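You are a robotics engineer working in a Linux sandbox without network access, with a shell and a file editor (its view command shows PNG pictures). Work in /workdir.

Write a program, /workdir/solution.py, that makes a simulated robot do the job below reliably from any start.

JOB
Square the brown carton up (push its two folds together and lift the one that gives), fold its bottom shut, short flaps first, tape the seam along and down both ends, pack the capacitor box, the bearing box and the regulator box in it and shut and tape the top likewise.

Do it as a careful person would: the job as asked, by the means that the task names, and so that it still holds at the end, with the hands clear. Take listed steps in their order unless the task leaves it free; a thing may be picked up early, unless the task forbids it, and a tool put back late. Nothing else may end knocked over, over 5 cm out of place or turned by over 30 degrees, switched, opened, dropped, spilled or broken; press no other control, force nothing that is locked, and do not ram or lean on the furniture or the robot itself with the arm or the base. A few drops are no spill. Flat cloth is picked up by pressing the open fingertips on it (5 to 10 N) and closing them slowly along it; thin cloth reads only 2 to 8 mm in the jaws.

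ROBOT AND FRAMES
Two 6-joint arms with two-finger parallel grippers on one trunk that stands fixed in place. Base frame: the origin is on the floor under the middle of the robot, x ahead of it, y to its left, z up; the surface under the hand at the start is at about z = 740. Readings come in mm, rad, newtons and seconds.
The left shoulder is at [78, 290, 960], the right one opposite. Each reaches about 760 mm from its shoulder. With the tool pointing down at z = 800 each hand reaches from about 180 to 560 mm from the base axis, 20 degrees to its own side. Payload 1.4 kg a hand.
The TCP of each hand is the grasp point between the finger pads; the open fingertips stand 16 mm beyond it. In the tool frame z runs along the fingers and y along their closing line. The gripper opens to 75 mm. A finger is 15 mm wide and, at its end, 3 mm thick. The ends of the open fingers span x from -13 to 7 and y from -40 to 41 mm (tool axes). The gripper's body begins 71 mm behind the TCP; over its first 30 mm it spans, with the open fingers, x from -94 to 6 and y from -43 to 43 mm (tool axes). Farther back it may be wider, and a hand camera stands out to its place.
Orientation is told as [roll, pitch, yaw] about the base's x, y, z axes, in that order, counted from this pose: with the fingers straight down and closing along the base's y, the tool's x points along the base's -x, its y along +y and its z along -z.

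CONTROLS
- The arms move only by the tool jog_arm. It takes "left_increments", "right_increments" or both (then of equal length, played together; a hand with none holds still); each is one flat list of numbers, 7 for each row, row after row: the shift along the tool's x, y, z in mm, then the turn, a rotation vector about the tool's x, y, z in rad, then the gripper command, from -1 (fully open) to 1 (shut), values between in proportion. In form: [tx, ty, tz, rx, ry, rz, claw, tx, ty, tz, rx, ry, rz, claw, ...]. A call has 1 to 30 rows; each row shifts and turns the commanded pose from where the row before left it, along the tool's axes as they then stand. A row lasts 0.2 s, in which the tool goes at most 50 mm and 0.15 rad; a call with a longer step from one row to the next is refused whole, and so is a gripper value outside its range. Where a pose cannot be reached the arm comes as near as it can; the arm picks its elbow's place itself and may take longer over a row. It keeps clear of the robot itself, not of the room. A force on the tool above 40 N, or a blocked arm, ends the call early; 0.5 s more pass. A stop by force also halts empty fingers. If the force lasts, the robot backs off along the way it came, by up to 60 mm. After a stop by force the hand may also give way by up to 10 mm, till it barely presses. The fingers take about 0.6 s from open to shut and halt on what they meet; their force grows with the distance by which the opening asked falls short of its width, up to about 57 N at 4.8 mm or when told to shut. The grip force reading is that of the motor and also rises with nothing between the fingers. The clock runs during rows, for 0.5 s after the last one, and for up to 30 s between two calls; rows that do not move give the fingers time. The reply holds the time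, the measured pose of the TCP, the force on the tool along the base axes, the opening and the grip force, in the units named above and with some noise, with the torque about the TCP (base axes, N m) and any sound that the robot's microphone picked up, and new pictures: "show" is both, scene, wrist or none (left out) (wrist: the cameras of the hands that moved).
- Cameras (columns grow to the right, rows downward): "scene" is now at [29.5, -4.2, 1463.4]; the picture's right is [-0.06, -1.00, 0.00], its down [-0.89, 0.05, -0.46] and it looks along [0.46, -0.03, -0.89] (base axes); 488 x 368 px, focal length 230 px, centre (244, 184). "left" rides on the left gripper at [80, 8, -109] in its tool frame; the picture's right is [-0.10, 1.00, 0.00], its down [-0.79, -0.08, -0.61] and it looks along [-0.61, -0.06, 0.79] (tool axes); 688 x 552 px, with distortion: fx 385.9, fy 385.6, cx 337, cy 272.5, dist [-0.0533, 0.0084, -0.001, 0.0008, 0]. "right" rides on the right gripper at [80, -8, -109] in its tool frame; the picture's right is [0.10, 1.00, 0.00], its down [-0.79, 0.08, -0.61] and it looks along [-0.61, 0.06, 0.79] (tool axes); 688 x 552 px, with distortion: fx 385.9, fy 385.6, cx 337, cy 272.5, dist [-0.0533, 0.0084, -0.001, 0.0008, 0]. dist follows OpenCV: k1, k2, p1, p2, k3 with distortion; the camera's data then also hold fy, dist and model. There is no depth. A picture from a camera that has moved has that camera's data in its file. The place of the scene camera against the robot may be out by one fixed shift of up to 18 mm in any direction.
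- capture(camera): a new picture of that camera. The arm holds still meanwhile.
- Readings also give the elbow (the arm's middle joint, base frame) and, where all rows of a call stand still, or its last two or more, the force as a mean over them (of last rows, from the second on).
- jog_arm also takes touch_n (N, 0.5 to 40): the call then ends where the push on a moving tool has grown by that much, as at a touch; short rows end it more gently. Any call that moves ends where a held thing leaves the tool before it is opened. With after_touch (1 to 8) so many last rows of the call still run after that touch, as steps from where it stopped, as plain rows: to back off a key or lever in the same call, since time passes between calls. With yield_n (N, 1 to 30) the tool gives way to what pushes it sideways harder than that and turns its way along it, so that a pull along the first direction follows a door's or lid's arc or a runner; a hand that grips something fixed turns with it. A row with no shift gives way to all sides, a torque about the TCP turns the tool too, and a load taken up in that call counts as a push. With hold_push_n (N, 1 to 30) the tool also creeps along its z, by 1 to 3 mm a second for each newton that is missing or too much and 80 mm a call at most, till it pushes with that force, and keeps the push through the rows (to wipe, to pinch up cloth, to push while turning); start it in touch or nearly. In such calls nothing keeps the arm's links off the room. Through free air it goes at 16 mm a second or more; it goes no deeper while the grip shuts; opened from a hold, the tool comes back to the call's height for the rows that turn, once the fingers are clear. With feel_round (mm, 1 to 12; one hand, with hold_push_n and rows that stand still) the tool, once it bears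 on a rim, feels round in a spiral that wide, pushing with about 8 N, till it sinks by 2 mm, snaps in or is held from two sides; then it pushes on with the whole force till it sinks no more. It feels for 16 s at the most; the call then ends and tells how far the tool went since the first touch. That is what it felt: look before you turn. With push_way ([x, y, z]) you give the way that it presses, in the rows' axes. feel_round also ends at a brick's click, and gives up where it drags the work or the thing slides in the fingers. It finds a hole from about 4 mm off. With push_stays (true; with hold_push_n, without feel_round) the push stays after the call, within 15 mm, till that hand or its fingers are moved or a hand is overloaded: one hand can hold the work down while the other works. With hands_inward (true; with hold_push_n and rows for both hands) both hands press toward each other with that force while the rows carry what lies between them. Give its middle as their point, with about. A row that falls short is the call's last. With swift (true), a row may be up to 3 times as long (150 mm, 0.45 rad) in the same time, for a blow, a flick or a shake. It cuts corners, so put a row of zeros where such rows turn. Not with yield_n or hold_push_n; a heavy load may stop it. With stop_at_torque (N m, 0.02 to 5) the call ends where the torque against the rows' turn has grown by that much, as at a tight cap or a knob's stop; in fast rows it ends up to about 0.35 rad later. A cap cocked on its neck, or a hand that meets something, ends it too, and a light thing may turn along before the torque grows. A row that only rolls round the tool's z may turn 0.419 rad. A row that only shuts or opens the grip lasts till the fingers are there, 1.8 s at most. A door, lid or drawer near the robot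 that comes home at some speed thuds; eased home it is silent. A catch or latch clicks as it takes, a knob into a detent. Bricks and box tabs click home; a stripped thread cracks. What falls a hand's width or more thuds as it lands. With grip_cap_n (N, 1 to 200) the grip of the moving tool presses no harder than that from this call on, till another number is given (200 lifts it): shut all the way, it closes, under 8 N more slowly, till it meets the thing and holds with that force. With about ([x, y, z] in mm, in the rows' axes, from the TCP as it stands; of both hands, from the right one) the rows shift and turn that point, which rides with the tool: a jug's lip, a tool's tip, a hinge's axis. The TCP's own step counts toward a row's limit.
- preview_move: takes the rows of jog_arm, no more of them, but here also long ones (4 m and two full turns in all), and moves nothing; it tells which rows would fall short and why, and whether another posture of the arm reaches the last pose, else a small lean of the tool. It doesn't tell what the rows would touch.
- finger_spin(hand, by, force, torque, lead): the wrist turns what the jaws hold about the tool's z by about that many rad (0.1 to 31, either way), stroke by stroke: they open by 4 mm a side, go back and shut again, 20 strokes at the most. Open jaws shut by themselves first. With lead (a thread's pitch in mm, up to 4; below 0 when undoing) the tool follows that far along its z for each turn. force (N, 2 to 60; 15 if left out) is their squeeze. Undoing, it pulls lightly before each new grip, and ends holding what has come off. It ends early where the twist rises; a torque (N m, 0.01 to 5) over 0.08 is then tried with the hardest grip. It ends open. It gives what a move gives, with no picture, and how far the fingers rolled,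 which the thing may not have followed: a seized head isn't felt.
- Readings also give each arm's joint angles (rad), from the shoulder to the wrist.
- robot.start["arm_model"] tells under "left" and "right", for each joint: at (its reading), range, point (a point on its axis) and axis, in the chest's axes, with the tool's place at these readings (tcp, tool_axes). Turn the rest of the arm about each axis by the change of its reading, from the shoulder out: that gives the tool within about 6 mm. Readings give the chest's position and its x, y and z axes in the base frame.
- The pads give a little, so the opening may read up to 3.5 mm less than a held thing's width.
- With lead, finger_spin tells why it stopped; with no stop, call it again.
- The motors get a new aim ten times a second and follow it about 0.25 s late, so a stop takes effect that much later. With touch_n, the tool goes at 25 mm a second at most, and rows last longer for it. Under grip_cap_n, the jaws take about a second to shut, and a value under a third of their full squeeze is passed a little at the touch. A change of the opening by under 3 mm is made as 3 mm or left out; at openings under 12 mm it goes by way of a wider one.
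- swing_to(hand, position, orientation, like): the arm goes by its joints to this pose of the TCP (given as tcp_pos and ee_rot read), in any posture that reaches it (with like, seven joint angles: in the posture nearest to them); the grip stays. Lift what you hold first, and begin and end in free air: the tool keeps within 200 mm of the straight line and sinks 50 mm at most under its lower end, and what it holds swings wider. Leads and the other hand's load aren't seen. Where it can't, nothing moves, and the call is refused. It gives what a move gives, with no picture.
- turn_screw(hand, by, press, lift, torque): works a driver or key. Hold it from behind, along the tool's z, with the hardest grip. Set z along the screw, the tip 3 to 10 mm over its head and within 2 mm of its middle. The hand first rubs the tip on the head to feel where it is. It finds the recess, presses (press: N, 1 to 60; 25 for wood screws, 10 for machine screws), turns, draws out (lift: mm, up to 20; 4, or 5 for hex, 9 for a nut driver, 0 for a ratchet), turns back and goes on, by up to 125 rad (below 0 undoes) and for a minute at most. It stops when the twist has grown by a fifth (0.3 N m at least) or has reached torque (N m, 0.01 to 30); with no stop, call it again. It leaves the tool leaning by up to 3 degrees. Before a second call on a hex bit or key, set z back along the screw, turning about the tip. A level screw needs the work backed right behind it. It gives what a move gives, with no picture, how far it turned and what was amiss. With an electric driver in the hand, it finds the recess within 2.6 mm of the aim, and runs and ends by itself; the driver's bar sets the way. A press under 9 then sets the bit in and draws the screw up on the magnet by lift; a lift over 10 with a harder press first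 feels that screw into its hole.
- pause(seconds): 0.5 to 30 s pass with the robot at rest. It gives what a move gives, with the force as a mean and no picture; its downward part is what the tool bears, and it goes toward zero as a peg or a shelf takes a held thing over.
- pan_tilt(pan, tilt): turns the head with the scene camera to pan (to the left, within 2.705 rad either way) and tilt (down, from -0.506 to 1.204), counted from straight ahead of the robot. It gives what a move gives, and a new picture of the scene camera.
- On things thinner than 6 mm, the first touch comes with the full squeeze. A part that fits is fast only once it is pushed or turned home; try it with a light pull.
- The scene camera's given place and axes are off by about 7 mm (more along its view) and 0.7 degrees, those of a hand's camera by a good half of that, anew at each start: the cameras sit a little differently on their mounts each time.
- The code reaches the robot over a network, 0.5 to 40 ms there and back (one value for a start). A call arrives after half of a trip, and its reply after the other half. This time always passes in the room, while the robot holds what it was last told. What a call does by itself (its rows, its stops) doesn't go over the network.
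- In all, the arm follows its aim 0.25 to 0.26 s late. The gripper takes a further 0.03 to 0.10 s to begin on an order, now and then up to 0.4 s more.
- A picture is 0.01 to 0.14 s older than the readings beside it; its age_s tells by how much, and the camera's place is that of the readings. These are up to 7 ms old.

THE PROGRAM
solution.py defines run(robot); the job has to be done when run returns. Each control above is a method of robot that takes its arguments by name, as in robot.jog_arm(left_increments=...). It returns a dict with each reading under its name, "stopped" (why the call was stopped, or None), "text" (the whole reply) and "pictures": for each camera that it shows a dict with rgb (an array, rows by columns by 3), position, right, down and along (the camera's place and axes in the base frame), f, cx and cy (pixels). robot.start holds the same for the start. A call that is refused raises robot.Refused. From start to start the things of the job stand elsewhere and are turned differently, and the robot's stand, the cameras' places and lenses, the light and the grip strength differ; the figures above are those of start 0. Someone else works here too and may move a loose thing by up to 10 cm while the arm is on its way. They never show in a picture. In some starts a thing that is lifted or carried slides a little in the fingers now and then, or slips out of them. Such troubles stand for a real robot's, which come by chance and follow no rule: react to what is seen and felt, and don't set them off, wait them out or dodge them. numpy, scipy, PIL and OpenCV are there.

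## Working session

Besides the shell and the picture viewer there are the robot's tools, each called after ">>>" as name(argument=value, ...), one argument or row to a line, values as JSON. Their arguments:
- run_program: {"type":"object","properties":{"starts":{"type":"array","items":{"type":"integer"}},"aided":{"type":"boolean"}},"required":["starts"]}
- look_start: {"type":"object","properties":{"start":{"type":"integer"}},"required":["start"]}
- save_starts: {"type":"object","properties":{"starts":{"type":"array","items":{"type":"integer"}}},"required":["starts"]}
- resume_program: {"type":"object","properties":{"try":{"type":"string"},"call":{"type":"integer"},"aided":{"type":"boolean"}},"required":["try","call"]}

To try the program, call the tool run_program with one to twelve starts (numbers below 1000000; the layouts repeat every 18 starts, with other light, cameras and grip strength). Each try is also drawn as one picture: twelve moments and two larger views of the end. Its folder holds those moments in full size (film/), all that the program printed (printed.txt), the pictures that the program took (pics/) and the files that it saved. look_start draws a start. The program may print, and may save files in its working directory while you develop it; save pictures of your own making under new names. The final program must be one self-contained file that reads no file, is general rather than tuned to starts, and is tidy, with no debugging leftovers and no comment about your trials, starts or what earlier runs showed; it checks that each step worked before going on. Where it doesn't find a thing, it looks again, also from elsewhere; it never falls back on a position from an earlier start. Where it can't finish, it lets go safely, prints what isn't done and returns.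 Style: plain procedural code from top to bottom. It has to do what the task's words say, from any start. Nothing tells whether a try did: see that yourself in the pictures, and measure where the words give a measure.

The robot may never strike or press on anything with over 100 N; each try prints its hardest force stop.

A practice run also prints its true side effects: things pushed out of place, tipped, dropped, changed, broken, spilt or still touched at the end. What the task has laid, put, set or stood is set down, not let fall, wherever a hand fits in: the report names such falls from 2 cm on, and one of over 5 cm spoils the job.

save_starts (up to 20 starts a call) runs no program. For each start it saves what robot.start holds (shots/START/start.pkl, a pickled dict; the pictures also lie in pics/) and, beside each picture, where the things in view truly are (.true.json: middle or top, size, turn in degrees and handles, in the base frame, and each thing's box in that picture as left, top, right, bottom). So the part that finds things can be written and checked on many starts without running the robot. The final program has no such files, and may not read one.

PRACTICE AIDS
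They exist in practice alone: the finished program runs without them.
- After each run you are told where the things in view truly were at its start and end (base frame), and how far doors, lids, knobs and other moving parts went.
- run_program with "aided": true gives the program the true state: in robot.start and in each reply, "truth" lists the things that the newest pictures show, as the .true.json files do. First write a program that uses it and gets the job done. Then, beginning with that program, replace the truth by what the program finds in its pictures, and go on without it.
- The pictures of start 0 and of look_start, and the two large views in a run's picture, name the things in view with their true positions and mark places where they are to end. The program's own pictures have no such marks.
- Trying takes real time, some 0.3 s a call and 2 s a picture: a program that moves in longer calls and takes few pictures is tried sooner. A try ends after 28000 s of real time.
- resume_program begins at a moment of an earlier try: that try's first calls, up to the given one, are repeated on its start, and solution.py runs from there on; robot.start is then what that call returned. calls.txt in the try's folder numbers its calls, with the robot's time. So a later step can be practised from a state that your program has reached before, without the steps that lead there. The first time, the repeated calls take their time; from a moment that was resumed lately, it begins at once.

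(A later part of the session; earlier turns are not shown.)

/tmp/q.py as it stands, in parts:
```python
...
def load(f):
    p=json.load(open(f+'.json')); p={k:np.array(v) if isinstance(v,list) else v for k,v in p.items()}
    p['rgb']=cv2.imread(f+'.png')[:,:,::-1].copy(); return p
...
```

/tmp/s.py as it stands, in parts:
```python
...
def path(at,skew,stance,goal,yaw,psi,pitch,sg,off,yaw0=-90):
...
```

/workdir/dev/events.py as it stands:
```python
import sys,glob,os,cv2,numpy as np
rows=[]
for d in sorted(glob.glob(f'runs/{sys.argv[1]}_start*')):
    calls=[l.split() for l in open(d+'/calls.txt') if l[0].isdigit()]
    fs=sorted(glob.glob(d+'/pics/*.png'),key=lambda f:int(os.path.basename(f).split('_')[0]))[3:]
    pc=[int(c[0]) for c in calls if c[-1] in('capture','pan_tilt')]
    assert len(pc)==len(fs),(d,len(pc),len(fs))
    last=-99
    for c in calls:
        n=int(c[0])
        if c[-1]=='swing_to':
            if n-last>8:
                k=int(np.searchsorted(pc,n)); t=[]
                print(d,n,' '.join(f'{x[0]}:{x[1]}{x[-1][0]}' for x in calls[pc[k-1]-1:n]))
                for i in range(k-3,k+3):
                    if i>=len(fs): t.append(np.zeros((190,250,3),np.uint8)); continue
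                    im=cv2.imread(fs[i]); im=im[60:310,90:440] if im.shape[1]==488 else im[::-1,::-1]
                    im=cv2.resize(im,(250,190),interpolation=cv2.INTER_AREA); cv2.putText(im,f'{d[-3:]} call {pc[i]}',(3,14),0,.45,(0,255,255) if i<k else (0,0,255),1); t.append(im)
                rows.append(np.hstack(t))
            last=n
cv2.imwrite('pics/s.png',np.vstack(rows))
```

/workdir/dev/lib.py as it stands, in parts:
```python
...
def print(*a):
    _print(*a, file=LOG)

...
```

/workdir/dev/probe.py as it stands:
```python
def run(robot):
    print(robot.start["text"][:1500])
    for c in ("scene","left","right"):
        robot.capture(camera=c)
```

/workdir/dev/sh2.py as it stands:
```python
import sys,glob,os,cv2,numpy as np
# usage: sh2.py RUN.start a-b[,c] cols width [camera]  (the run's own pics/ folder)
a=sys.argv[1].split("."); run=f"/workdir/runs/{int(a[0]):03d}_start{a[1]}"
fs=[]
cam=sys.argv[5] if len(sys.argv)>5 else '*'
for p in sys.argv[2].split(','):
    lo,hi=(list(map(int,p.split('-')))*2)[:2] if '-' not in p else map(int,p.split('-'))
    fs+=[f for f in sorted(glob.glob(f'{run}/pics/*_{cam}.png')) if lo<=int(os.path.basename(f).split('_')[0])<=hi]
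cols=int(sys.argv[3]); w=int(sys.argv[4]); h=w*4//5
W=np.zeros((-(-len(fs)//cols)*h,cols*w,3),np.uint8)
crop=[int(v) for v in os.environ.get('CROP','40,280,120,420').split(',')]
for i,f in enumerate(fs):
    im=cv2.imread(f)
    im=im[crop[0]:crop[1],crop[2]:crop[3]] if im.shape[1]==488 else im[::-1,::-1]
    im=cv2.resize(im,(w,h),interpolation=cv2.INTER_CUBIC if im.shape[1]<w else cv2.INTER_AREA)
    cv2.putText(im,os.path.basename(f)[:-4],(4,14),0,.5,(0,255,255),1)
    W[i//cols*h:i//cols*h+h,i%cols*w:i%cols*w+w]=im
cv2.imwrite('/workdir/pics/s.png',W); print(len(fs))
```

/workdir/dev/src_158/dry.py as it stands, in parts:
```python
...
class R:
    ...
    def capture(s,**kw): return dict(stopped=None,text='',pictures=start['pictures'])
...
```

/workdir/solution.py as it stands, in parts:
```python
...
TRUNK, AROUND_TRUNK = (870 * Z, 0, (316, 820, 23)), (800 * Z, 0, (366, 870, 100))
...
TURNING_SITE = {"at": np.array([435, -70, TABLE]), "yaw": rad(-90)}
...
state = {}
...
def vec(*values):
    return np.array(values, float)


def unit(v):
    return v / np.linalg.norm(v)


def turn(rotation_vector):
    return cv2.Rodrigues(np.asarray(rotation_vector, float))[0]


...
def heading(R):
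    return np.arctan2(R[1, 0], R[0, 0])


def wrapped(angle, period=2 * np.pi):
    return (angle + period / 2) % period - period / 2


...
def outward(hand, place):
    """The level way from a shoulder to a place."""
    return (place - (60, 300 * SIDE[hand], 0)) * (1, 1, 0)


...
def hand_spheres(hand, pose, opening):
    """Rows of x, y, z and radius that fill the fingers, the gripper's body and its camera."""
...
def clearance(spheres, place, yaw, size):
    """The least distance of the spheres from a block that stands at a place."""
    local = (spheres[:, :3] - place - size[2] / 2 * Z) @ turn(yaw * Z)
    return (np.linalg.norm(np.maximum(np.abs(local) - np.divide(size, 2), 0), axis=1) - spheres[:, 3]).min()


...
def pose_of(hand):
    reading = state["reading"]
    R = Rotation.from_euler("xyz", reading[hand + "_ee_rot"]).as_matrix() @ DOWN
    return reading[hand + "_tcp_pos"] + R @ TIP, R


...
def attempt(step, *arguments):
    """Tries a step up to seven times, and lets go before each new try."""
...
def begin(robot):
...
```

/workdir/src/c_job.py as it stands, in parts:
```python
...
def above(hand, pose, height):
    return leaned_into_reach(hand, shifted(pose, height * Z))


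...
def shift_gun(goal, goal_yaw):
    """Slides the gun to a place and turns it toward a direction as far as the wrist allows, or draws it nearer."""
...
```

View /workdir/pics/s.png

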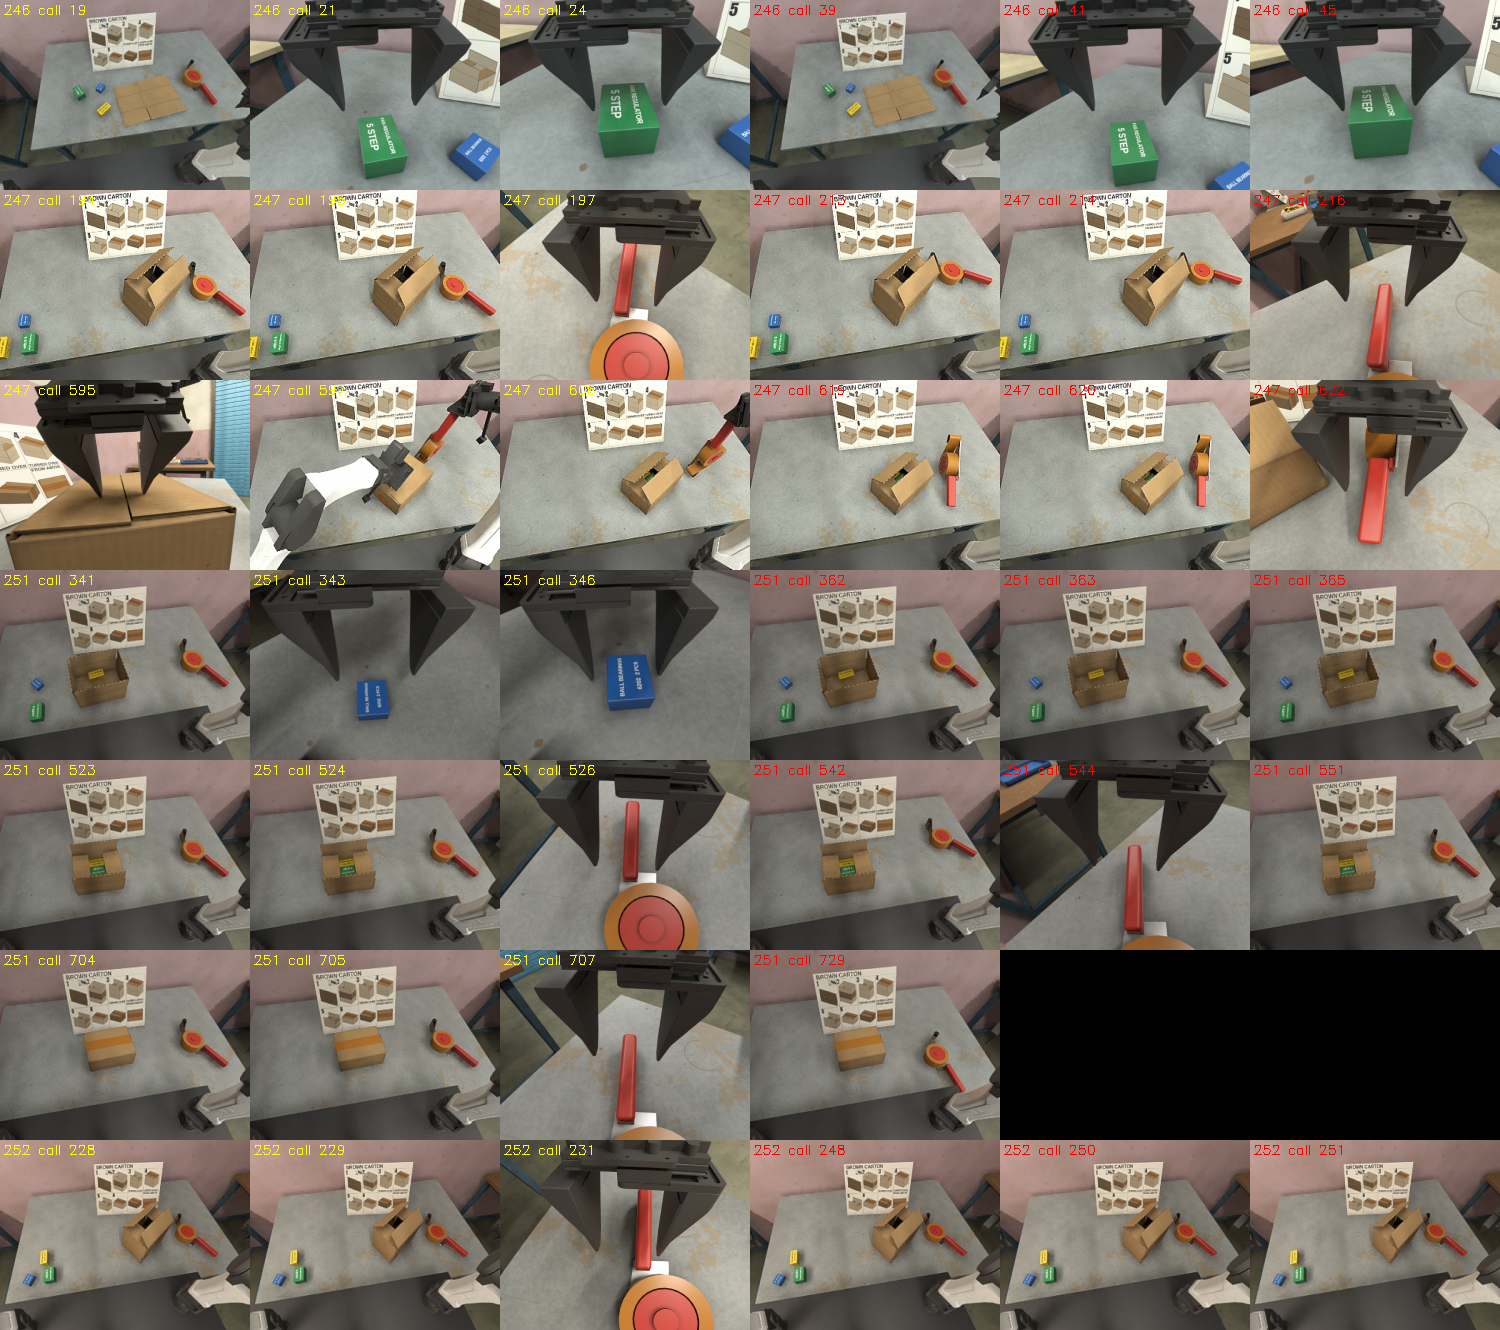

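```bash
cd /workdir && cat src/mk; cat src/devwrap.py | head -80; sed -n 800,822p solution.py; sed -n 311,326p solution.py; for d in runs/153_start215 runs/153_start208 runs/158_start244; do echo $d $(grep swing_to $d/calls.txt | cut -d' ' -f1 | tr '\n' ' ') / $(tail -12 $d/calls.txt | awk '{printf "%s:%s%s ",$1,$2,substr($4,1,1)}'); done
```

```text
#!/bin/bash
# ./mk [count] [run call]...
cd /workdir/src
C=${1:-99}; shift; R=""
while [ -n "$1" ]; do n=${1/./_start}; R="$R('$n',$2),"; shift 2; done
(cat a_base.py b_look.py c_job.py devwrap.py $EXTRA; echo "RESUME=[$R]; COUNT=$C") > ../solution.py
[ -z "$NODRY" ] && python3 dry.py $V


import sys, pickle, time, os, traceback
np.set_printoptions(precision=1, suppress=True, linewidth=200)
DEV = {"n": 0, "truth": {}, "all": {}, "dry": False, "theta": np.pi / 2}
LOG = open("log.txt", "a", buffering=1) if "/runs/" in os.getcwd() else None


def log(*a):
    print(*a, file=LOG)


def take_truth(r):
    if "truth" in r:
        DEV["truth"] = {t["name"].replace("brown carton ", ""): t for t in r["truth"]}
        DEV["all"].update(DEV["truth"])


_ask = ask
def ask(control, **kw):
    r = _ask(control, **kw)
    DEV["n"] += 1
    take_truth(r)
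    std = ('tcp_pos', 'ee_rot', '_ft_', 'finger_', 'joint angles', 'elbow', 'chest', 'head', 'time', 'joints allow', 'pictures', 'stops so far', 'mean force')
    extra = [l for l in r["text"].split("\n") if not any(s in l.split(':')[0] for s in std) and l != 'heard: rip']
    if extra and control == "jog_arm":
        log("  ##", DEV["n"], extra)
    if not DEV["dry"]:
        for c, p in (r.get("pictures") or {}).items():
            cv2.imwrite(f"c{DEV['n']:04d}_{c}.png", p["rgb"][:, :, ::-1])
        dump(control, {c: {k: v for k, v in p.items() if k != 'rgb'} for c, p in (r.get("pictures") or {}).items()})
    return r


def dump(kind, extra):
    keep = {k: v for k, v in state.items() if k != "robot" and (kind == "step" or k not in ("clutter", "bare table"))}
    with open("states.pkl", "ab") as f:
        pickle.dump((DEV["n"], kind, keep, DEV, extra), f)


def true_walls(theta):
    d = vec(np.cos(theta), 0, np.sin(theta)); n = vec(np.sin(theta), 0, -np.cos(theta))
    return {"front": (-75 * d, X, -Z, 110, 50.3), "back": (75 * d, X, Z, 110, 50.3), "left": (-110 * X, d, -n, 75, 46.8), "right": (110 * X, d, n, 75, 46.8)}


def true_carton(T=None):
    T = T or DEV["truth"]
    for k in ("left wall", "right wall", "back wall"):
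        if k in T:
            DEV["theta"] = rad(T[k]["now"] if k != "back wall" else 180 - T[k]["now"])
    th = DEV["theta"]
    A, B = [], []
    for k, (m, a, n, hl, hh) in true_walls(th).items():
        t = T.get("brown carton" if k == "front" else k + " wall")
        if t:
            A.append(m + 1.75 * n); B.append(t["centre"])
            if "axis" in t:
                A.append(m + 1.75 * n - 100 * Y); B.append(vec(*t["centre"]) + 100 * vec(*t["axis"]))
        for e, s in (("top", 1), ("bottom", -1)):
            t = T.get(f"{k} {e} flap")
            if t:
                p = m + 1.75 * n + s * hh * Y
                A.append(p); B.append(t["pivot"])
                A.append(p + 100 * np.cross(s * Y, -n)); B.append(vec(*t["pivot"]) + 100 * vec(*t["axis"]))
                A.append(p + 38.4 * (s * Y * np.cos(rad(t["now"])) - n * np.sin(rad(t["now"])))); B.append(t["centre"])
    if len(A) < 3:
        return None
    A, B = np.array(A), np.array(B, float)
    R = Rotation.align_vectors(B - B.mean(0), A - A.mean(0))[0].as_matrix()
    return B.mean(0) - R @ A.mean(0), R, th


def true_state(T=None):
    cc = true_carton(T)
    if cc is None:
        return {}
    c, C, th = cc
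    if C[2, 2] > .7:
        c = c + C @ true_walls(th)["front"][0]
    elif C[2, 2] < -.7:
def above(hand, pose, height):
    return leaned_into_reach(hand, shifted(pose, height * Z))


def at_carton(place, distance):
    return state["carton"]["stance"] != "lying" and np.linalg.norm((place - state["carton"]["at"])[:2]) < distance


def clear_above(hand, pose, height):
    """The pose raised by a height, or over the flaps where it is in or next to the standing carton."""
    return above(hand, pose, max(height, TABLE + 230 - pose[0][2]) if at_carton(pose[0], 200) else height)


def draw_nearer(hand, top, way, force):
    """Drags a thing that no grasp reaches along a way, with the fingertips on its top."""
    out = unit(outward(hand, top))
    pose = leaned_into_reach(hand, (top + 5 * out, axes(-Z, -out)), -force * Z)
    move({hand: route(hand, above(hand, pose, 50))}, opening=15)
    move({hand: [loaded(hand, pose, -force * Z), loaded(hand, shifted(pose, way), force * (0.4 * unit(way) - Z)),
                 shifted(pose, way + 60 * Z)]}, step=15)
    step_aside(hand)


def raised(hand, azimuth, reach, lean=0.3):
    swing = turn(rad(azimuth) * Z)
    tip = vec(60, 300 * SIDE[hand], 1000) + reach * swing @ X
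    return leaned_into_reach(hand, (tip, swing @ turn(-lean * Y) @ DOWN))


def aside(hand):
    """A pose beside the work, out of the head camera's way."""
    return raised(hand, 20 if hand == "left" else -55, 275)


def step_aside(*hands):
    move({hand: route(hand, aside(hand)) for hand in hands})
    for hand in hands:
        restore_aim(hand)

runs/153_start215 169 175 507 513 / 628:971.0j 629:971.1c 630:971.3c 631:975.9j 632:975.9c 633:977.8j 634:979.2j 635:982.1j 636:983.1j 637:984.4j 638:988.0j 639:988.0c
runs/153_start208 39 44 / 632:954.2j 633:954.2c 634:954.5c 635:958.7j 636:958.7c 637:960.6j 638:961.8j 639:964.5j 640:965.6j 641:966.9j 642:970.5j 643:970.5c
runs/158_start244 / 623:936.3j 624:936.3c 625:936.6c 626:940.8j 627:940.9c 628:942.8j 629:944.0j 630:946.5j 631:947.6j 632:949.0j 633:952.5j 634:952.5c
```

```bash
cd /workdir && (cat dev/final_158.py; cat <<'E'


_ask = ask
def ask(control, **kw):
    r = _ask(control, **kw)
    print(control, [l for l in r["text"].split("\n") if not l.startswith(("left", "chest", "head", "right joints", "right_elbow", "right_ft_t"))])
    return r


def run(robot):
    print(robot.start["text"])
    begin(robot)
    for c in ("scene", "right"):
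        robot.capture(camera=c)
    robot.pan_tilt(pan=-1.0, tilt=1.1)
    state["carton"].update(stance="upright", at=TURNING_SITE["at"])
    print("clearance", clearance(hand_spheres("right", pose_of("right"), 75), *TRUNK))
    attempt(let_go)
E
) > solution.py
```

```text
(no output)
```

>>> resume_program(
  try="158_start251",
  call=711,
)

```text
start 251: the program ran to its end; ended at 1072 s after 26 calls; force stops 0; side effects: none; picture: runs/159_start251/film.png
truly, at the start (base frame, mm): brown carton middle [290.0, -25.0, 742.0], turned -90.0 degrees; capacitor box middle [392.0, 158.0, 758.0], turned -68.0 degrees; brown carton inside top [245.0, -25.0, 818.0], turned -90.0 degrees; bearing box middle [414.0, 297.0, 754.0], turned 44.0 degrees; regulator box middle [501.0, 176.0, 762.0], turned 169.0 degrees; brown carton left wall middle [290.0, 10.0, 748.0], turned to 2.0 degrees (shut 90.0, open 0.0); brown carton front top flap middle [379.0, -25.0, 742.0], turned to 0.0 degrees (shut 90.0, open 0.0); brown carton left top flap middle [375.0, 10.0, 748.0], turned to 0.0 degrees (shut 90.0, open 0.0); brown carton back wall middle [290.0, -175.0, 751.0], turned to 178.0 degrees (shut 90.0, open 0.0); brown carton back top flap middle [379.0, -175.0, 751.0], turned to 0.0 degrees (shut 90.0, open 0.0); brown carton front bottom flap middle [201.0, -25.0, 742.0], turned to 0.0 degrees (shut 90.0, open 0.0); brown carton left bottom flap middle [205.0, 10.0, 748.0], turned to 0.0 degrees (shut 90.0, open 0.0); brown carton back bottom flap middle [201.0, -175.0, 751.0], turned to 0.0 degrees (shut 90.0, open 0.0); carton leaflet middle [669.0, -100.0, 873.0], turned -90.0 degrees; red tape gun middle [304.0, -466.0, 769.0],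 turned 10.0 degrees
truly, at the end (base frame, mm): brown carton middle [501.0, -62.0, 792.0], turned -87.0 degrees; capacitor box middle [481.0, -66.0, 763.0], turned -87.0 degrees; brown carton inside top [424.0, -66.0, 748.0], turned -87.0 degrees; bearing box middle [375.0, -66.0, 757.0], turned 3.0 degrees; regulator box middle [435.0, -68.0, 766.0], turned 95.0 degrees; red tape gun middle [302.0, -468.0, 769.0], turned 7.0 degrees; brown carton left wall middle [419.0, 42.0, 792.0], turned to 87.4 degrees (shut 90.0, open 0.0); brown carton left top flap middle [422.0, 5.0, 833.0], turned to 98.7 degrees (shut 90.0, open 0.0)
truly, parts that move: brown carton left wall turns from 90 (shut) to 0 (open) degrees: 2 at the start, 2 to 134.6 on the way, 87.4 at the end; brown carton front top flap turns from 90 (shut) to 0 (open) degrees: 0 at the start, -6.3 to 90.5 on the way, 90.5 at the end; brown carton left top flap turns from 90 (shut) to 0 (open) degrees: 0 at the start, -1.5 to 172 on the way, 98.7 at the end; brown carton back wall turns from 90 (shut) to 0 (open) degrees: 178 at the start, 45.4 to 178 on the way, 92.6 at the end; brown carton back top flap turns from 90 (shut) to 0 (open) degrees: 0 at the start, -4.5 to 90.5 on the way, 90.4 at the end; brown carton front bottom flap turns from 90 (shut) to 0 (open) degrees: 0 at the start, -4.8 to 90.5 on the way, 90 at the end; brown carton left bottom flap turns from 90 (shut) to 0 (open) degrees: 0 at the start, 0 to 172 on the way, 91.7 at the end; brown carton back bottom flap turns from 90 (shut) to 0 (open) degrees: 0 at the start, -6.1 to 90.4 on the way, 90 at the end
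s: [219.8, -481.9, 829.8]', 'right_ee_rot: [-0.014, -0.002, -2.978]', 'right_ft_force: [1.4, 1.4, -2.0]', 'right_finger_gap: 74.6', 'right_finger_force: 0.1', 'right_joint angles: [-1.023, 0.021, 0.0, 2.445, 0.688, 1.567, 1.955]']
jog_arm ['time: 1064.1', 'right_tcp_pos: [219.7, -481.7, 829.8]', 'right_ee_rot: [-0.014, -0.002, -2.978]', 'right_ft_force: [0.1, 1.1, -1.0]', 'right_mean force: [0.4, 0.19, -1.63]', 'right_finger_gap: 74.6', 'right_finger_force: 0.1', 'right_joint angles: [-1.023, 0.021, 0.0, 2.445, 0.689, 1.567, 1.955]']
jog_arm ['time: 1067.7', 'right_tcp_pos: [214.8, -522.4, 1015.9]', 'right_ee_rot: [-0.005, -0.309, -0.961]', 'right_ft_force: [1.7, -1.5, 1.1]', 'right_finger_gap: 74.6', 'right_finger_force: 0.0', 'right_joint angles: [-0.96, -0.112, 0.0, 1.78, 1.166, 1.578, 0.003]']
swing_to ['time: 1068.4', 'right_tcp_pos: [214.3, -521.0, 1015.7]', 'right_ee_rot: [0.0, -0.302, -0.965]', 'right_ft_force: [-1.0, 1.5, -1.0]', 'right_finger_gap: 74.6', 'right_finger_force: 0.2', 'right_joint angles: [-0.962, -0.112, 0.0, 1.78, 1.171, 1.571, 0.003]']
jog_arm ['time: 1069.1', 'right_tcp_pos: [214.3, -521.0, 1015.7]', 'right_ee_rot: [0.0, -0.302, -0.965]', 'right_ft_force: [0.0, 0.7, -0.5]', 'right_mean force: [-0.66, 1.08, -1.12]', 'right_finger_gap: 74.6', 'right_finger_force: 0.1', 'right_joint angles: [-0.962, -0.112, 0.0, 1.78, 1.171, 1.573, 0.003]']
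jog_arm ['time: 1070.1', 'right_tcp_pos: [214.3, -521.0, 1015.7]', 'right_ee_rot: [0.0, -0.302, -0.965]', 'right_ft_force: [-0.2, 0.5, -1.1]', 'right_finger_gap: 74.6', 'right_finger_force: 0.1', 'right_joint angles: [-0.962, -0.112, 0.0, 1.78, 1.171, 1.573, 0.003]']
jog_arm ['time: 1070.8', 'right_tcp_pos: [214.3, -521.0, 1015.7]', 'right_ee_rot: [0.0, -0.302, -0.965]', 'right_ft_force: [-0.7, 1.0, -1.3]', 'right_mean force: [0.08, 1.01, -0.56]', 'right_finger_gap: 74.6', 'right_finger_force: 0.2', 'right_joint angles: [-0.962, -0.112, 0.0, 1.78, 1.171, 1.573, 0.003]']
jog_arm ['time: 1071.7', 'right_tcp_pos: [214.3, -520.9, 1015.7]', 'right_ee_rot: [0.0, -0.302, -0.965]', 'right_ft_force: [-0.4, 1.0, -1.8]', 'right_finger_gap: 74.6', 'right_finger_force: 0.2', 'right_joint angles: [-0.962, -0.112, 0.0, 1.78, 1.171, 1.573, 0.003]']
swing_to ['time: 1072.5', 'right_tcp_pos: [214.3, -521.0, 1015.7]', 'right_ee_rot: [0.0, -0.302, -0.965]', 'right_ft_force: [-0.9, 1.2, 0.6]', 'right_finger_gap: 74.6', 'right_finger_force: 0.3', 'right_joint angles: [-0.962, -0.112, 0.0, 1.78, 1.171, 1.573, 0.003]']
```

```bash
cd /workdir && cp dev/final_158.py solution.py; sed -n 174,196p solution.py; CROP=0,368,0,488 python3 dev/sh2.py 159.251 0-9999 3 520
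```

```text
def hand_spheres(hand, pose, opening):
    """Rows of x, y, z and radius that fill the fingers, the gripper's body and its camera."""
    y = 8 * SIDE[hand]
    parts = [np.linspace((-44, 0, -182, 31), (-44, 0, -121, 31), 3),
             np.linspace((0, y, -131, 7), (75, y, -131, 7), 7), [(86, y, -133, 17)]]
    parts += [np.linspace((-79, row, -102, 16), (-9, row, -102, 16), 4) for row in (-28, 0, 28)]
    for finger, t in itertools.product((-1, 1), np.linspace(0, 1, 9)):
        r = 2 + 11 * t
        rest = finger * (opening / 2 + r), -2 - 75 * t, r
        parts.append(np.linspace((7 - r - 15 * t, *rest), (r - 13 - 65 * t, *rest), 4))
    spheres = np.vstack(parts)
    return np.c_[pose[0] + spheres[:, :3] @ pose[1].T, spheres[:, 3]]


def arm_spheres(hand, q, opening):
    _, (shoulder, _), (elbow, fore), (pitch, link), (wrist, _), _, pose = arm_chain(hand, q)
    knee = elbow + fore @ (50, 0, 58)
    links = ((shoulder, elbow, 42, 7), (elbow, knee, 50, 3), (knee, pitch, 38, 7),
             (pitch, wrist, 33, 3), (wrist, wrist + 60 * link[:, 2], 33, 3))
    return np.vstack([np.linspace((*a, r), (*b, r), n) for a, b, r, n in links]
                     + [hand_spheres(hand, pose, opening)])


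3
```

View /workdir/pics/s.png

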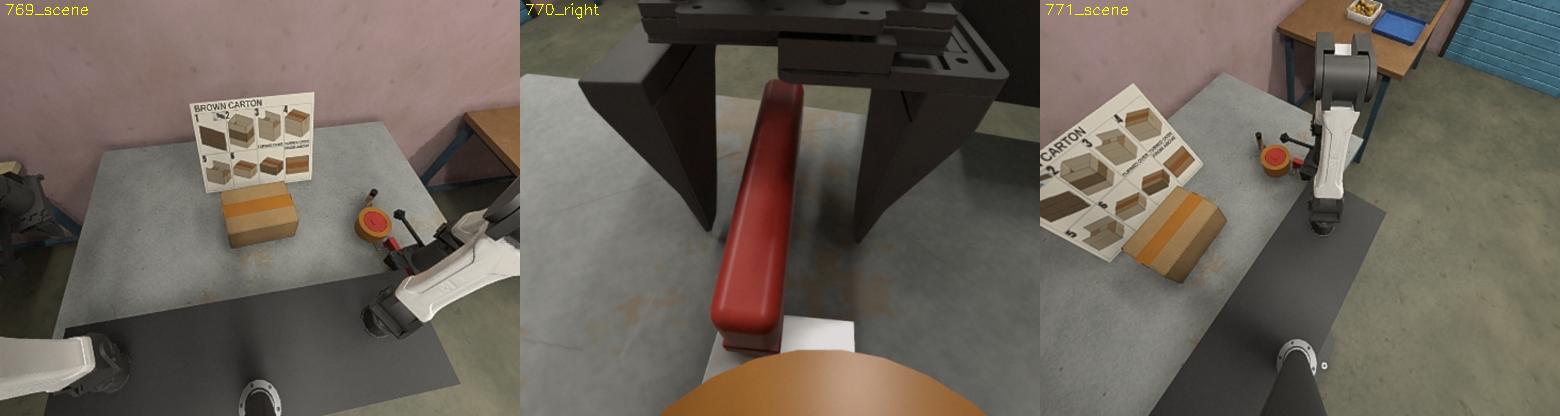

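```bash
cd /workdir && head -42 runs/159_start251/printed.txt | grep -v '^left\|^chest' | cut -c1-420
```

```text
time: 1050.1
right_tcp_pos: [221.7, -485.7, 762.0]
right_ee_rot: [-0.004, 0.003, -2.976]
right_ft_force: [-0.6, -0.9, -0.6]
right_mean force: [0.51, -1.15, -0.5]
right_ft_torque: [0.01, 0.0, -0.04]
right_finger_gap: 69.6
right_finger_force: 0.1
right_joint angles: [-1.025, 0.271, 0.0, 2.541, 0.332, 1.567, 1.951]
right_elbow: [107.1, -376.9, 1214.1]
right joints allow a turn about the tool's z of: [0.0, -4.189]
head pan, tilt: [-0.152, 0.998]
clearance 45.50595134890166
jog_arm ['time: 1052.9', 'right_tcp_pos: [221.6, -485.8, 761.9]', 'right_ee_rot: [-0.004, 0.003, -2.977]', 'right_ft_force: [0.7, 0.3, 0.0]', 'right_mean force: [0.1, 0.26, 0.21]', 'right_finger_gap: 74.6', 'right_finger_force: 0.1', 'right_joint angles: [-1.025, 0.271, 0.0, 2.541, 0.332, 1.567, 1.951]']
jog_arm ['time: 1053.7', 'right_tcp_pos: [221.6, -485.9, 761.9]', 'right_ee_rot: [-0.004, 0.003, -2.977]', 'right_ft_force: [-0.2, 0.5, -0.2]', 'right_mean force: [0.18, 0.08, 0.13]', 'right_finger_gap: 74.6', 'right_finger_force: 0.1', 'right_joint angles: [-1.025, 0.271, 0.0, 2.541, 0.332, 1.567, 1.951]']
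jog_arm ['time: 1054.4', 'right_tcp_pos: [219.7, -481.9, 774.3]', 'right_ee_rot: [-0.014, -0.002, -2.976]', 'right_ft_force: [0.4, 1.0, -2.2]', 'right_finger_gap: 74.6', 'right_finger_force: 0.0', 'right_joint angles: [-1.023, 0.213, 0.0, 2.534, 0.408, 1.567, 1.953]', "right hand out of reach, approached as far as the arm can: row 1 (row 1: the arm would meet the robot's body; short by 9.0 mm and 0.0 rad)"]
jog_arm ['time: 1055.1', 'right_tcp_pos: [219.7, -482.0, 774.2]', 'right_ee_rot: [-0.014, -0.002, -2.976]', 'right_ft_force: [0.0, 0.5, -2.2]', 'right_finger_gap: 74.6', 'right_finger_force: 0.1', 'right_joint angles: [-1.023, 0.213, 0.0, 2.534, 0.408, 1.567, 1.953]', "right hand out of reach, approached as far as the arm can: row 1 (row 1: the arm would meet the robot's body; short by 13.0 mm and 0.017 rad)"]
jog_arm ['time: 1055.8', 'right_tcp_pos: [219.7, -482.0, 774.2]', 'right_ee_rot: [-0.014, -0.002, -2.976]', 'right_ft_force: [0.1, -0.1, -2.2]', 'right_finger_gap: 74.6', 'right_finger_force: 0.1', 'right_joint angles: [-1.023, 0.213, 0.0, 2.534, 0.408, 1.567, 1.953]']
jog_arm ['time: 1056.6', 'right_tcp_pos: [219.7, -482.0, 774.2]', 'right_ee_rot: [-0.014, -0.002, -2.976]', 'right_ft_force: [0.7, -0.3, -0.7]', 'right_mean force: [-0.12, 0.31, -1.66]', 'right_finger_gap: 74.6', 'right_finger_force: 0.0', 'right_joint angles: [-1.023, 0.213, 0.0, 2.534, 0.408, 1.567, 1.953]']
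jog_arm ['time: 1057.3', 'right_tcp_pos: [219.7, -482.0, 774.2]', 'right_ee_rot: [-0.014, -0.002, -2.976]', 'right_ft_force: [1.1, -0.5, -2.4]', 'right_finger_gap: 74.6', 'right_finger_force: 0.0', 'right_joint angles: [-1.023, 0.213, 0.0, 2.534, 0.408, 1.567, 1.953]', "right hand out of reach, approached as far as the arm can: row 1 (row 1: the arm would meet the robot's body; short by 26.0 mm and 0.0 rad)"]
jog_arm ['time: 1058.0', 'right_tcp_pos: [219.1, -482.3, 774.4]', 'right_ee_rot: [-0.014, -0.002, -2.978]', 'right_ft_force: [-0.3, 0.6, -1.3]', 'right_finger_gap: 74.6', 'right_finger_force: 0.2', 'right_joint angles: [-1.025, 0.213, 0.0, 2.534, 0.407, 1.567, 1.953]', "right hand out of reach, approached as far as the arm can: row 1 (row 1: the arm would meet the robot's body; short by 24.0 mm and 0.0 rad)"]
jog_arm ['time: 1058.8', 'right_tcp_pos: [218.9, -482.4, 774.4]', 'right_ee_rot: [-0.014, -0.002, -2.978]', 'right_ft_force: [0.2, -0.3, -1.7]', 'right_finger_gap: 74.6', 'right_finger_force: 0.0', 'right_joint angles: [-1.026, 0.213, 0.0, 2.534, 0.407, 1.567, 1.951]']
jog_arm ['time: 1059.5', 'right_tcp_pos: [218.9, -482.4, 774.4]', 'right_ee_rot: [-0.014, -0.002, -2.978]', 'right_ft_force: [0.0, -0.1, 0.0]', 'right_mean force: [0.3, 0.17, -0.93]', 'right_finger_gap: 74.6', 'right_finger_force: 0.1', 'right_joint angles: [-1.026, 0.213, 0.0, 2.534, 0.407, 1.567, 1.951]']
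jog_arm ['time: 1060.2', 'right_tcp_pos: [218.3, -481.3, 779.9]', 'right_ee_rot: [-0.016, -0.002, -2.978]', 'right_ft_force: [0.6, 0.9, -1.4]', 'right_finger_gap: 74.6', 'right_finger_force: 0.1', 'right_joint angles: [-1.026, 0.188, 0.0, 2.532, 0.436, 1.567, 1.951]', "right hand out of reach, approached as far as the arm can: row 1 (row 1: the arm would meet the robot's body; short by 17.0 mm and 0.0 rad)"]
jog_arm ['time: 1061.0', 'right_tcp_pos: [218.4, -481.3, 779.8]', 'right_ee_rot: [-0.016, -0.002, -2.978]', 'right_ft_force: [0.5, 0.6, -1.9]', 'right_finger_gap: 74.6', 'right_finger_force: 0.1', 'right_joint angles: [-1.026, 0.188, 0.0, 2.532, 0.436, 1.567, 1.951]', "right hand out of reach, approached as far as the arm can: row 1 (row 1: the arm would meet the robot's body; short by 19.0 mm and 0.0 rad)"]
jog_arm ['time: 1061.7', 'right_tcp_pos: [219.3, -481.3, 780.3]', 'right_ee_rot: [-0.016, -0.002, -2.976]', 'right_ft_force: [-0.4, 0.1, -3.0]', 'right_finger_gap: 74.6', 'right_finger_force: 0.1', 'right_joint angles: [-1.023, 0.188, 0.0, 2.529, 0.44, 1.567, 1.951]']
jog_arm ['time: 1062.5', 'right_tcp_pos: [219.0, -482.0, 780.5]', 'right_ee_rot: [-0.016, -0.002, -2.978]', 'right_ft_force: [0.0, 0.7, -1.3]', 'right_mean force: [0.55, 0.24, -1.54]', 'right_finger_gap: 74.6', 'right_finger_force: 0.0', 'right_joint angles: [-1.026, 0.188, 0.0, 2.527, 0.44, 1.567, 1.951]']
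jog_arm ['time: 1063.4', 'right_tcp_pos: [219.8, -481.9, 829.8]', 'right_ee_rot: [-0.014, -0.002, -2.978]', 'right_ft_force: [1.4, 1.4, -2.0]', 'right_finger_gap: 74.6', 'right_finger_force: 0.1', 'right_joint angles: [-1.023, 0.021, 0.0, 2.445, 0.688, 1.567, 1.955]']
jog_arm ['time: 1064.1', 'right_tcp_pos: [219.7, -481.7, 829.8]', 'right_ee_rot: [-0.014, -0.002, -2.978]', 'right_ft_force: [0.1, 1.1, -1.0]', 'right_mean force: [0.4, 0.19, -1.63]', 'right_finger_gap: 74.6', 'right_finger_force: 0.1', 'right_joint angles: [-1.023, 0.021, 0.0, 2.445, 0.689, 1.567, 1.955]']
jog_arm ['time: 1067.7', 'right_tcp_pos: [214.8, -522.4, 1015.9]', 'right_ee_rot: [-0.005, -0.309, -0.961]', 'right_ft_force: [1.7, -1.5, 1.1]', 'right_finger_gap: 74.6', 'right_finger_force: 0.0', 'right_joint angles: [-0.96, -0.112, 0.0, 1.78, 1.166, 1.578, 0.003]']
swing_to ['time: 1068.4', 'right_tcp_pos: [214.3, -521.0, 1015.7]', 'right_ee_rot: [0.0, -0.302, -0.965]', 'right_ft_force: [-1.0, 1.5, -1.0]', 'right_finger_gap: 74.6', 'right_finger_force: 0.2', 'right_joint angles: [-0.962, -0.112, 0.0, 1.78, 1.171, 1.571, 0.003]']
```

```bash
cd /workdir && cat > dev/gunchoice.py <<'E'
import sys,importlib.util,numpy as np,pickle,glob,time,itertools
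np.set_printoptions(precision=2,suppress=True,linewidth=200)
spec=importlib.util.spec_from_file_location('s',sys.argv[1]); s=importlib.util.module_from_spec(spec); spec.loader.exec_module(s)
class Rb: pass
r=Rb(); r.start=pickle.load(open(sorted(glob.glob('shots/*/start.pkl'))[0],'rb')); r.Refused=Exception
s.begin(r); st=s.state
def room(p): return min(s.clearance(s.hand_spheres('right',s.above('right',p,h),70),*s.TRUNK) for h in (0,20,40,60))
def lead(path):
    out=s.unit(s.outward('right',path[0][0]))
    print('lean %3d way %d'%(np.degrees(np.arcsin(path[0][1][:,2]@out)),np.sign(path[0][1][0,0])),'room %3d %3d'%(room(path[0]),room(path[-1])),'turn %3d'%np.degrees(s.wrapped(s.heading(path[-1][1])-s.heading(path[0][1]))),end=' | ')
s.lead_gun=lead; s.draw_nearer=lambda *a: print('draw',end=' | ')
for x,y,a in ((304,-466,10),(300,-458,6),(295,-450,3),(304,-566,10),(367,-548,3),(374,-470,10),(426,-434,14),(493,-650,5),(532,-502,27),(409,-611,29),(472,-609,-7),(320,-420,10),(350,-400,10),(300,-400,10),(270,-480,10),(330,-380,0)):
    home=s.vec(x,y,769),np.radians(a); print((x,y,a),end=' ')
    for p,q in ((home,s.GUN_REST),(s.GUN_REST,home)):
        st['gun']=p[0],s.turn(p[1]*s.Z); s.shift_gun(*q)
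    print()
E
python3 dev/gunchoice.py dev/final_158.py
cd src && ./sub c_job.py <<'E'
            choices.append((share - abs(lean) / 25, path))
===>
            room = min(clearance(hand_spheres("right", pose, 75), *AROUND_TRUNK) for pose in path)
            choices.append((share - abs(lean) / 25 - max(30 - room, 0) / 15, path))
E
./mkfinal; cd ..; python3 dev/gunchoice.py solution.py; grep -n AROUND_TRUNK solution.py
```

```text
(304, -466, 10) lean   0 way 1 room  36 193 turn  20 | lean   0 way 1 room 182  27 turn -20 | 
(300, -458, 6) lean   0 way 1 room  18 193 turn  23 | lean   0 way 1 room 182   9 turn -23 | 
(295, -450, 3) lean   0 way -1 room  50 204 turn  27 | lean   0 way -1 room 192  38 turn -27 | 
(304, -566, 10) lean   0 way 1 room 135 184 turn  20 | lean   0 way 1 room 182 136 turn -20 | 
(367, -548, 3) lean   0 way -1 room 158 197 turn  27 | lean   0 way -1 room 192 160 turn -27 | 
(374, -470, 10) lean   0 way -1 room 107 201 turn  20 | lean   0 way -1 room 192  96 turn -20 | 
(426, -434, 14) lean   0 way -1 room 121 197 turn  15 | lean   0 way -1 room 192 118 turn -15 | 
(493, -650, 5) lean  11 way -1 room 286 180 turn  23 | lean   0 way -1 room 192 293 turn -23 | 
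(532, -502, 27) lean   3 way 1 room 243 178 turn   2 | lean   0 way -1 room 192 279 turn  -2 | 
(409, -611, 29) lean   0 way 1 room 252 170 turn   0 | lean   0 way 1 room 182 261 turn   0 | 
(472, -609, -7) lean   0 way -1 room 228 180 turn  36 | lean   0 way -1 room 192 238 turn -36 | 
(320, -420, 10) lean   0 way -1 room  47 203 turn  20 | lean   0 way -1 room 192  37 turn -20 | 
(350, -400, 10) lean   0 way -1 room  34 202 turn  20 | lean   0 way -1 room 192  22 turn -20 | 
(300, -400, 10) lean   0 way -1 room  27 203 turn  20 | lean   0 way -1 room 192  20 turn -20 | 
(270, -480, 10) lean   0 way 1 room  45 192 turn  20 | lean   0 way 1 room 182  39 turn -20 | 
(330, -380, 0) draw | lean   0 way -1 room 192  18 turn -15 | 
 1822 11263 85337 ../solution.py
(304, -466, 10) lean   0 way -1 room  69 204 turn  20 | lean   0 way -1 room 192  58 turn -20 | 
(300, -458, 6) lean   0 way -1 room  60 204 turn  23 | lean   0 way -1 room 192  49 turn -23 | 
(295, -450, 3) lean   0 way -1 room  50 204 turn  27 | lean -10 way -1 room 203  45 turn -26 | 
(304, -566, 10) lean   0 way 1 room 135 184 turn  20 | lean   0 way 1 room 182 136 turn -20 | 
(367, -548, 3) lean   0 way -1 room 158 197 turn  27 | lean   0 way -1 room 192 160 turn -27 | 
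(374, -470, 10) lean   0 way -1 room 107 201 turn  20 | lean   0 way -1 room 192  96 turn -20 | 
(426, -434, 14) lean   0 way -1 room 121 197 turn  15 | lean   0 way -1 room 192 118 turn -15 | 
(493, -650, 5) lean  11 way -1 room 286 180 turn  23 | lean   0 way -1 room 192 293 turn -23 | 
(532, -502, 27) lean   3 way 1 room 243 178 turn   2 | lean   0 way -1 room 192 279 turn  -2 | 
(409, -611, 29) lean   0 way 1 room 252 170 turn   0 | lean   0 way 1 room 182 261 turn   0 | 
(472, -609, -7) lean   0 way -1 room 228 180 turn  36 | lean   0 way -1 room 192 238 turn -36 | 
(320, -420, 10) lean   0 way -1 room  47 203 turn  20 | lean   0 way -1 room 192  58 turn -12 | 
(350, -400, 10) lean   0 way -1 room  34 202 turn  20 | lean   0 way -1 room 192  68 turn  -4 | 
(300, -400, 10) lean   0 way -1 room  27 203 turn  20 | lean -10 way -1 room 203  46 turn -14 | 
(270, -480, 10) lean -10 way 1 room  55 203 turn  19 | lean   0 way 1 room 182  59 turn  -9 | 
(330, -380, 0) draw | lean -10 way -1 room 203  64 turn  -3 | 
25:TRUNK, AROUND_TRUNK = (870 * Z, 0, (316, 820, 23)), (800 * Z, 0, (366, 870, 100))
785:    obstacles = [AROUND_TRUNK] + carton_walls() + [box for other, box in state["boxes"].items() if other != name]
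1284:            room = min(clearance(hand_spheres("right", pose, 75), *AROUND_TRUNK) for pose in path)
```

```bash
cd /workdir && cp solution.py dev/final_160.py; sed -n 823,858p solution.py; cat > solution.py <<'E'
def run(robot):
    print("\n".join(l for l in robot.start["text"].split("\n") if not any(w in l for w in ("chest", "elbow", "joint", "head"))))
    for c in ("scene","left","right"):
        robot.capture(camera=c)
E
cp solution.py dev/probe.py
```

```text
def take_box(name):
    """Picks a box up with the left hand and notes the grasp in the box's own frame."""
    for _ in range(3):
        if not box_grasp(name):
            place, _, size = state["boxes"][name]
            draw_nearer("left", place + size * Z, -90 * unit(outward("left", place)), 3)
            locate_boxes()
    grasp, expected = box_grasp(name), state["boxes"][name][0]
    require(grasp, f"the {name} cannot be reached")
    move({"left": route("left", clear_above("left", grasp[0], 100)) + [above("left", grasp[0], 55)]}, opening=75)
    seen = box_in(look("left"), name)
    if not seen:
        move({"left": [clear_above("left", shifted(grasp[0], shift * Y), 150) for shift in (0, 60)]})
        seen = box_in(look("left"), name)
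    require(seen and np.linalg.norm(seen[0] - expected) < 30, f"the {name} was moved")
    state["boxes"][name] = seen

    # What the camera tells holds only while the wrist stays turned as it is.
    pose, span = box_grasp(name, grasp[0][1]) or grasp
    spare = 12 if at_carton(pose[0], 90) else 25
    move({"left": route("left", above("left", pose, 45)) + [pose]}, step=25, opening=span + spare)
    settle("left", pose, 4)
    shift = (box_in(look("left"), name) or seen)[0] - seen[0]
    require(np.linalg.norm(shift) < 20 and pose_of("left")[0][2] < pose[0][2] + 9,
            f"the {name} is not between the fingers")
    state["maybe fallen"].add(name)
    take_hold("left", name, span, BOX_GRIP, leeway=14)
    place, yaw, size = state["boxes"].pop(name)
    tip, R = turn(-yaw * Z) @ (pose_of("left")[0] - place), turn(-yaw * Z) @ pose[1]
    if R[2, 0] > np.sin(rad(45)):
        laying = axes(blend(-Z, X, -40), X)
        size, tip, R = BOXES[name], laying @ R.T @ (tip - size * Z / 2) + BOXES[name] * Z / 2, laying
    state["box in hand"] = name, size, tip, R
    move({"left": [clear_above("left", pose_of("left"), 80)]})
```

>>> resume_program(
  try="158_start251",
  call=350,
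)

```text
start 251: the program ran to its end; ended at 537 s after 3 calls; force stops 0; side effects: bearing box was let fall 2 cm into its place; picture: runs/160_start251/film.png
truly, at the start (base frame, mm): brown carton middle [290.0, -25.0, 742.0], turned -90.0 degrees; capacitor box middle [392.0, 158.0, 758.0], turned -68.0 degrees; brown carton inside top [245.0, -25.0, 818.0], turned -90.0 degrees; bearing box middle [414.0, 297.0, 754.0], turned 44.0 degrees; regulator box middle [501.0, 176.0, 762.0], turned 169.0 degrees; brown carton left wall middle [290.0, 10.0, 748.0], turned to 2.0 degrees (shut 90.0, open 0.0); brown carton front top flap middle [379.0, -25.0, 742.0], turned to 0.0 degrees (shut 90.0, open 0.0); brown carton left top flap middle [375.0, 10.0, 748.0], turned to 0.0 degrees (shut 90.0, open 0.0); brown carton back wall middle [290.0, -175.0, 751.0], turned to 178.0 degrees (shut 90.0, open 0.0); brown carton back top flap middle [379.0, -175.0, 751.0], turned to 0.0 degrees (shut 90.0, open 0.0); brown carton front bottom flap middle [201.0, -25.0, 742.0], turned to 0.0 degrees (shut 90.0, open 0.0); brown carton left bottom flap middle [205.0, 10.0, 748.0], turned to 0.0 degrees (shut 90.0, open 0.0); brown carton back bottom flap middle [201.0, -175.0, 751.0], turned to 0.0 degrees (shut 90.0, open 0.0); carton leaflet middle [669.0, -100.0, 873.0], turned -90.0 degrees; red tape gun middle [304.0, -466.0, 769.0], turned 10.0 degrees
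truly, at the end (base frame, mm): brown carton middle [433.0, 0.0, 792.0], turned -85.0 degrees; capacitor box middle [412.0, -4.0, 764.0], turned -83.0 degrees; brown carton inside top [357.0, -7.0, 748.0], turned -85.0 degrees; bearing box middle [424.0, 305.0, 754.0], turned 42.0 degrees; regulator box middle [276.0, 281.0, 762.0], turned -179.0 degrees; brown carton front top flap middle [433.0, 0.0, 881.0], turned to -0.2 degrees (shut 90.0, open 0.0); brown carton back top flap middle [281.0, -20.0, 881.0], turned to 0.2 degrees (shut 90.0, open 0.0); brown carton left top flap middle [347.0, 103.0, 877.0], turned to -1.4 degrees (shut 90.0, open 0.0); brown carton right top flap middle [367.0, -122.0, 877.0], turned to -1.1 degrees (shut 90.0, open 0.0); brown carton back wall middle [281.0, -20.0, 792.0], turned to 92.6 degrees (shut 90.0, open 0.0); brown carton left wall middle [347.0, 102.0, 792.0], turned to 87.4 degrees (shut 90.0, open 0.0); brown carton right wall middle [366.0, -121.0, 792.0], turned to 87.4 degrees (shut 90.0, open 0.0); brown carton front bottom flap middle [395.0, -3.0, 742.0], turned to 90.3 degrees (shut 90.0, open 0.0); brown carton back bottom flap middle [319.0, -16.0, 742.0], turned to 90.3 degrees (shut 90.0, open 0.0); brown carton left bottom flap middle [352.0, 64.0, 747.0], turned to 91.7 degrees (shut 90.0, open 0.0); brown carton right bottom flap middle [362.0, -83.0, 746.0], turned to 90.0 degrees (shut 90.0, open 0.0)
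truly, parts that move: brown carton left wall turns from 90 (shut) to 0 (open) degrees: 2 at the start, 2 to 134.6 on the way, 87.4 at the end; brown carton front top flap turns from 90 (shut) to 0 (open) degrees: 0 at the start, -6.3 to 5.1 on the way, -0.2 at the end; brown carton left top flap turns from 90 (shut) to 0 (open) degrees: 0 at the start, -1.4 to 0.7 on the way, -1.4 at the end; brown carton back wall turns from 90 (shut) to 0 (open) degrees: 178 at the start, 45.4 to 178 on the way, 92.6 at the end; brown carton back top flap turns from 90 (shut) to 0 (open) degrees: 0 at the start, 0 to 6.5 on the way, 0.2 at the end; brown carton front bottom flap turns from 90 (shut) to 0 (open) degrees: 0 at the start, -4.8 to 90.5 on the way, 90.3 at the end; brown carton left bottom flap turns from 90 (shut) to 0 (open) degrees: 0 at the start, 0 to 172 on the way, 91.7 at the end; brown carton back bottom flap turns from 90 (shut) to 0 (open) degrees: 0 at the start, -6.1 to 90.4 on the way, 90.3 at the end
time: 536.7
left_tcp_pos: [359.7, -14.3, 976.0]
left_ee_rot: [0.066, -0.159, -1.496]
left_ft_force: [-3.9, 4.6, -2.9]
left_ft_torque: [-0.08, -0.04, -0.02]
left_finger_gap: 0.0
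left_finger_force: 40.6
right_tcp_pos: [215.8, -527.1, 1016.8]
right_ee_rot: [-0.01, -0.3, -0.951]
right_ft_force: [-0.9, -0.2, 0.4]
right_ft_torque: [-0.05, -0.01, 0.0]
right_finger_gap: 60.1
right_finger_force: 0.0
```

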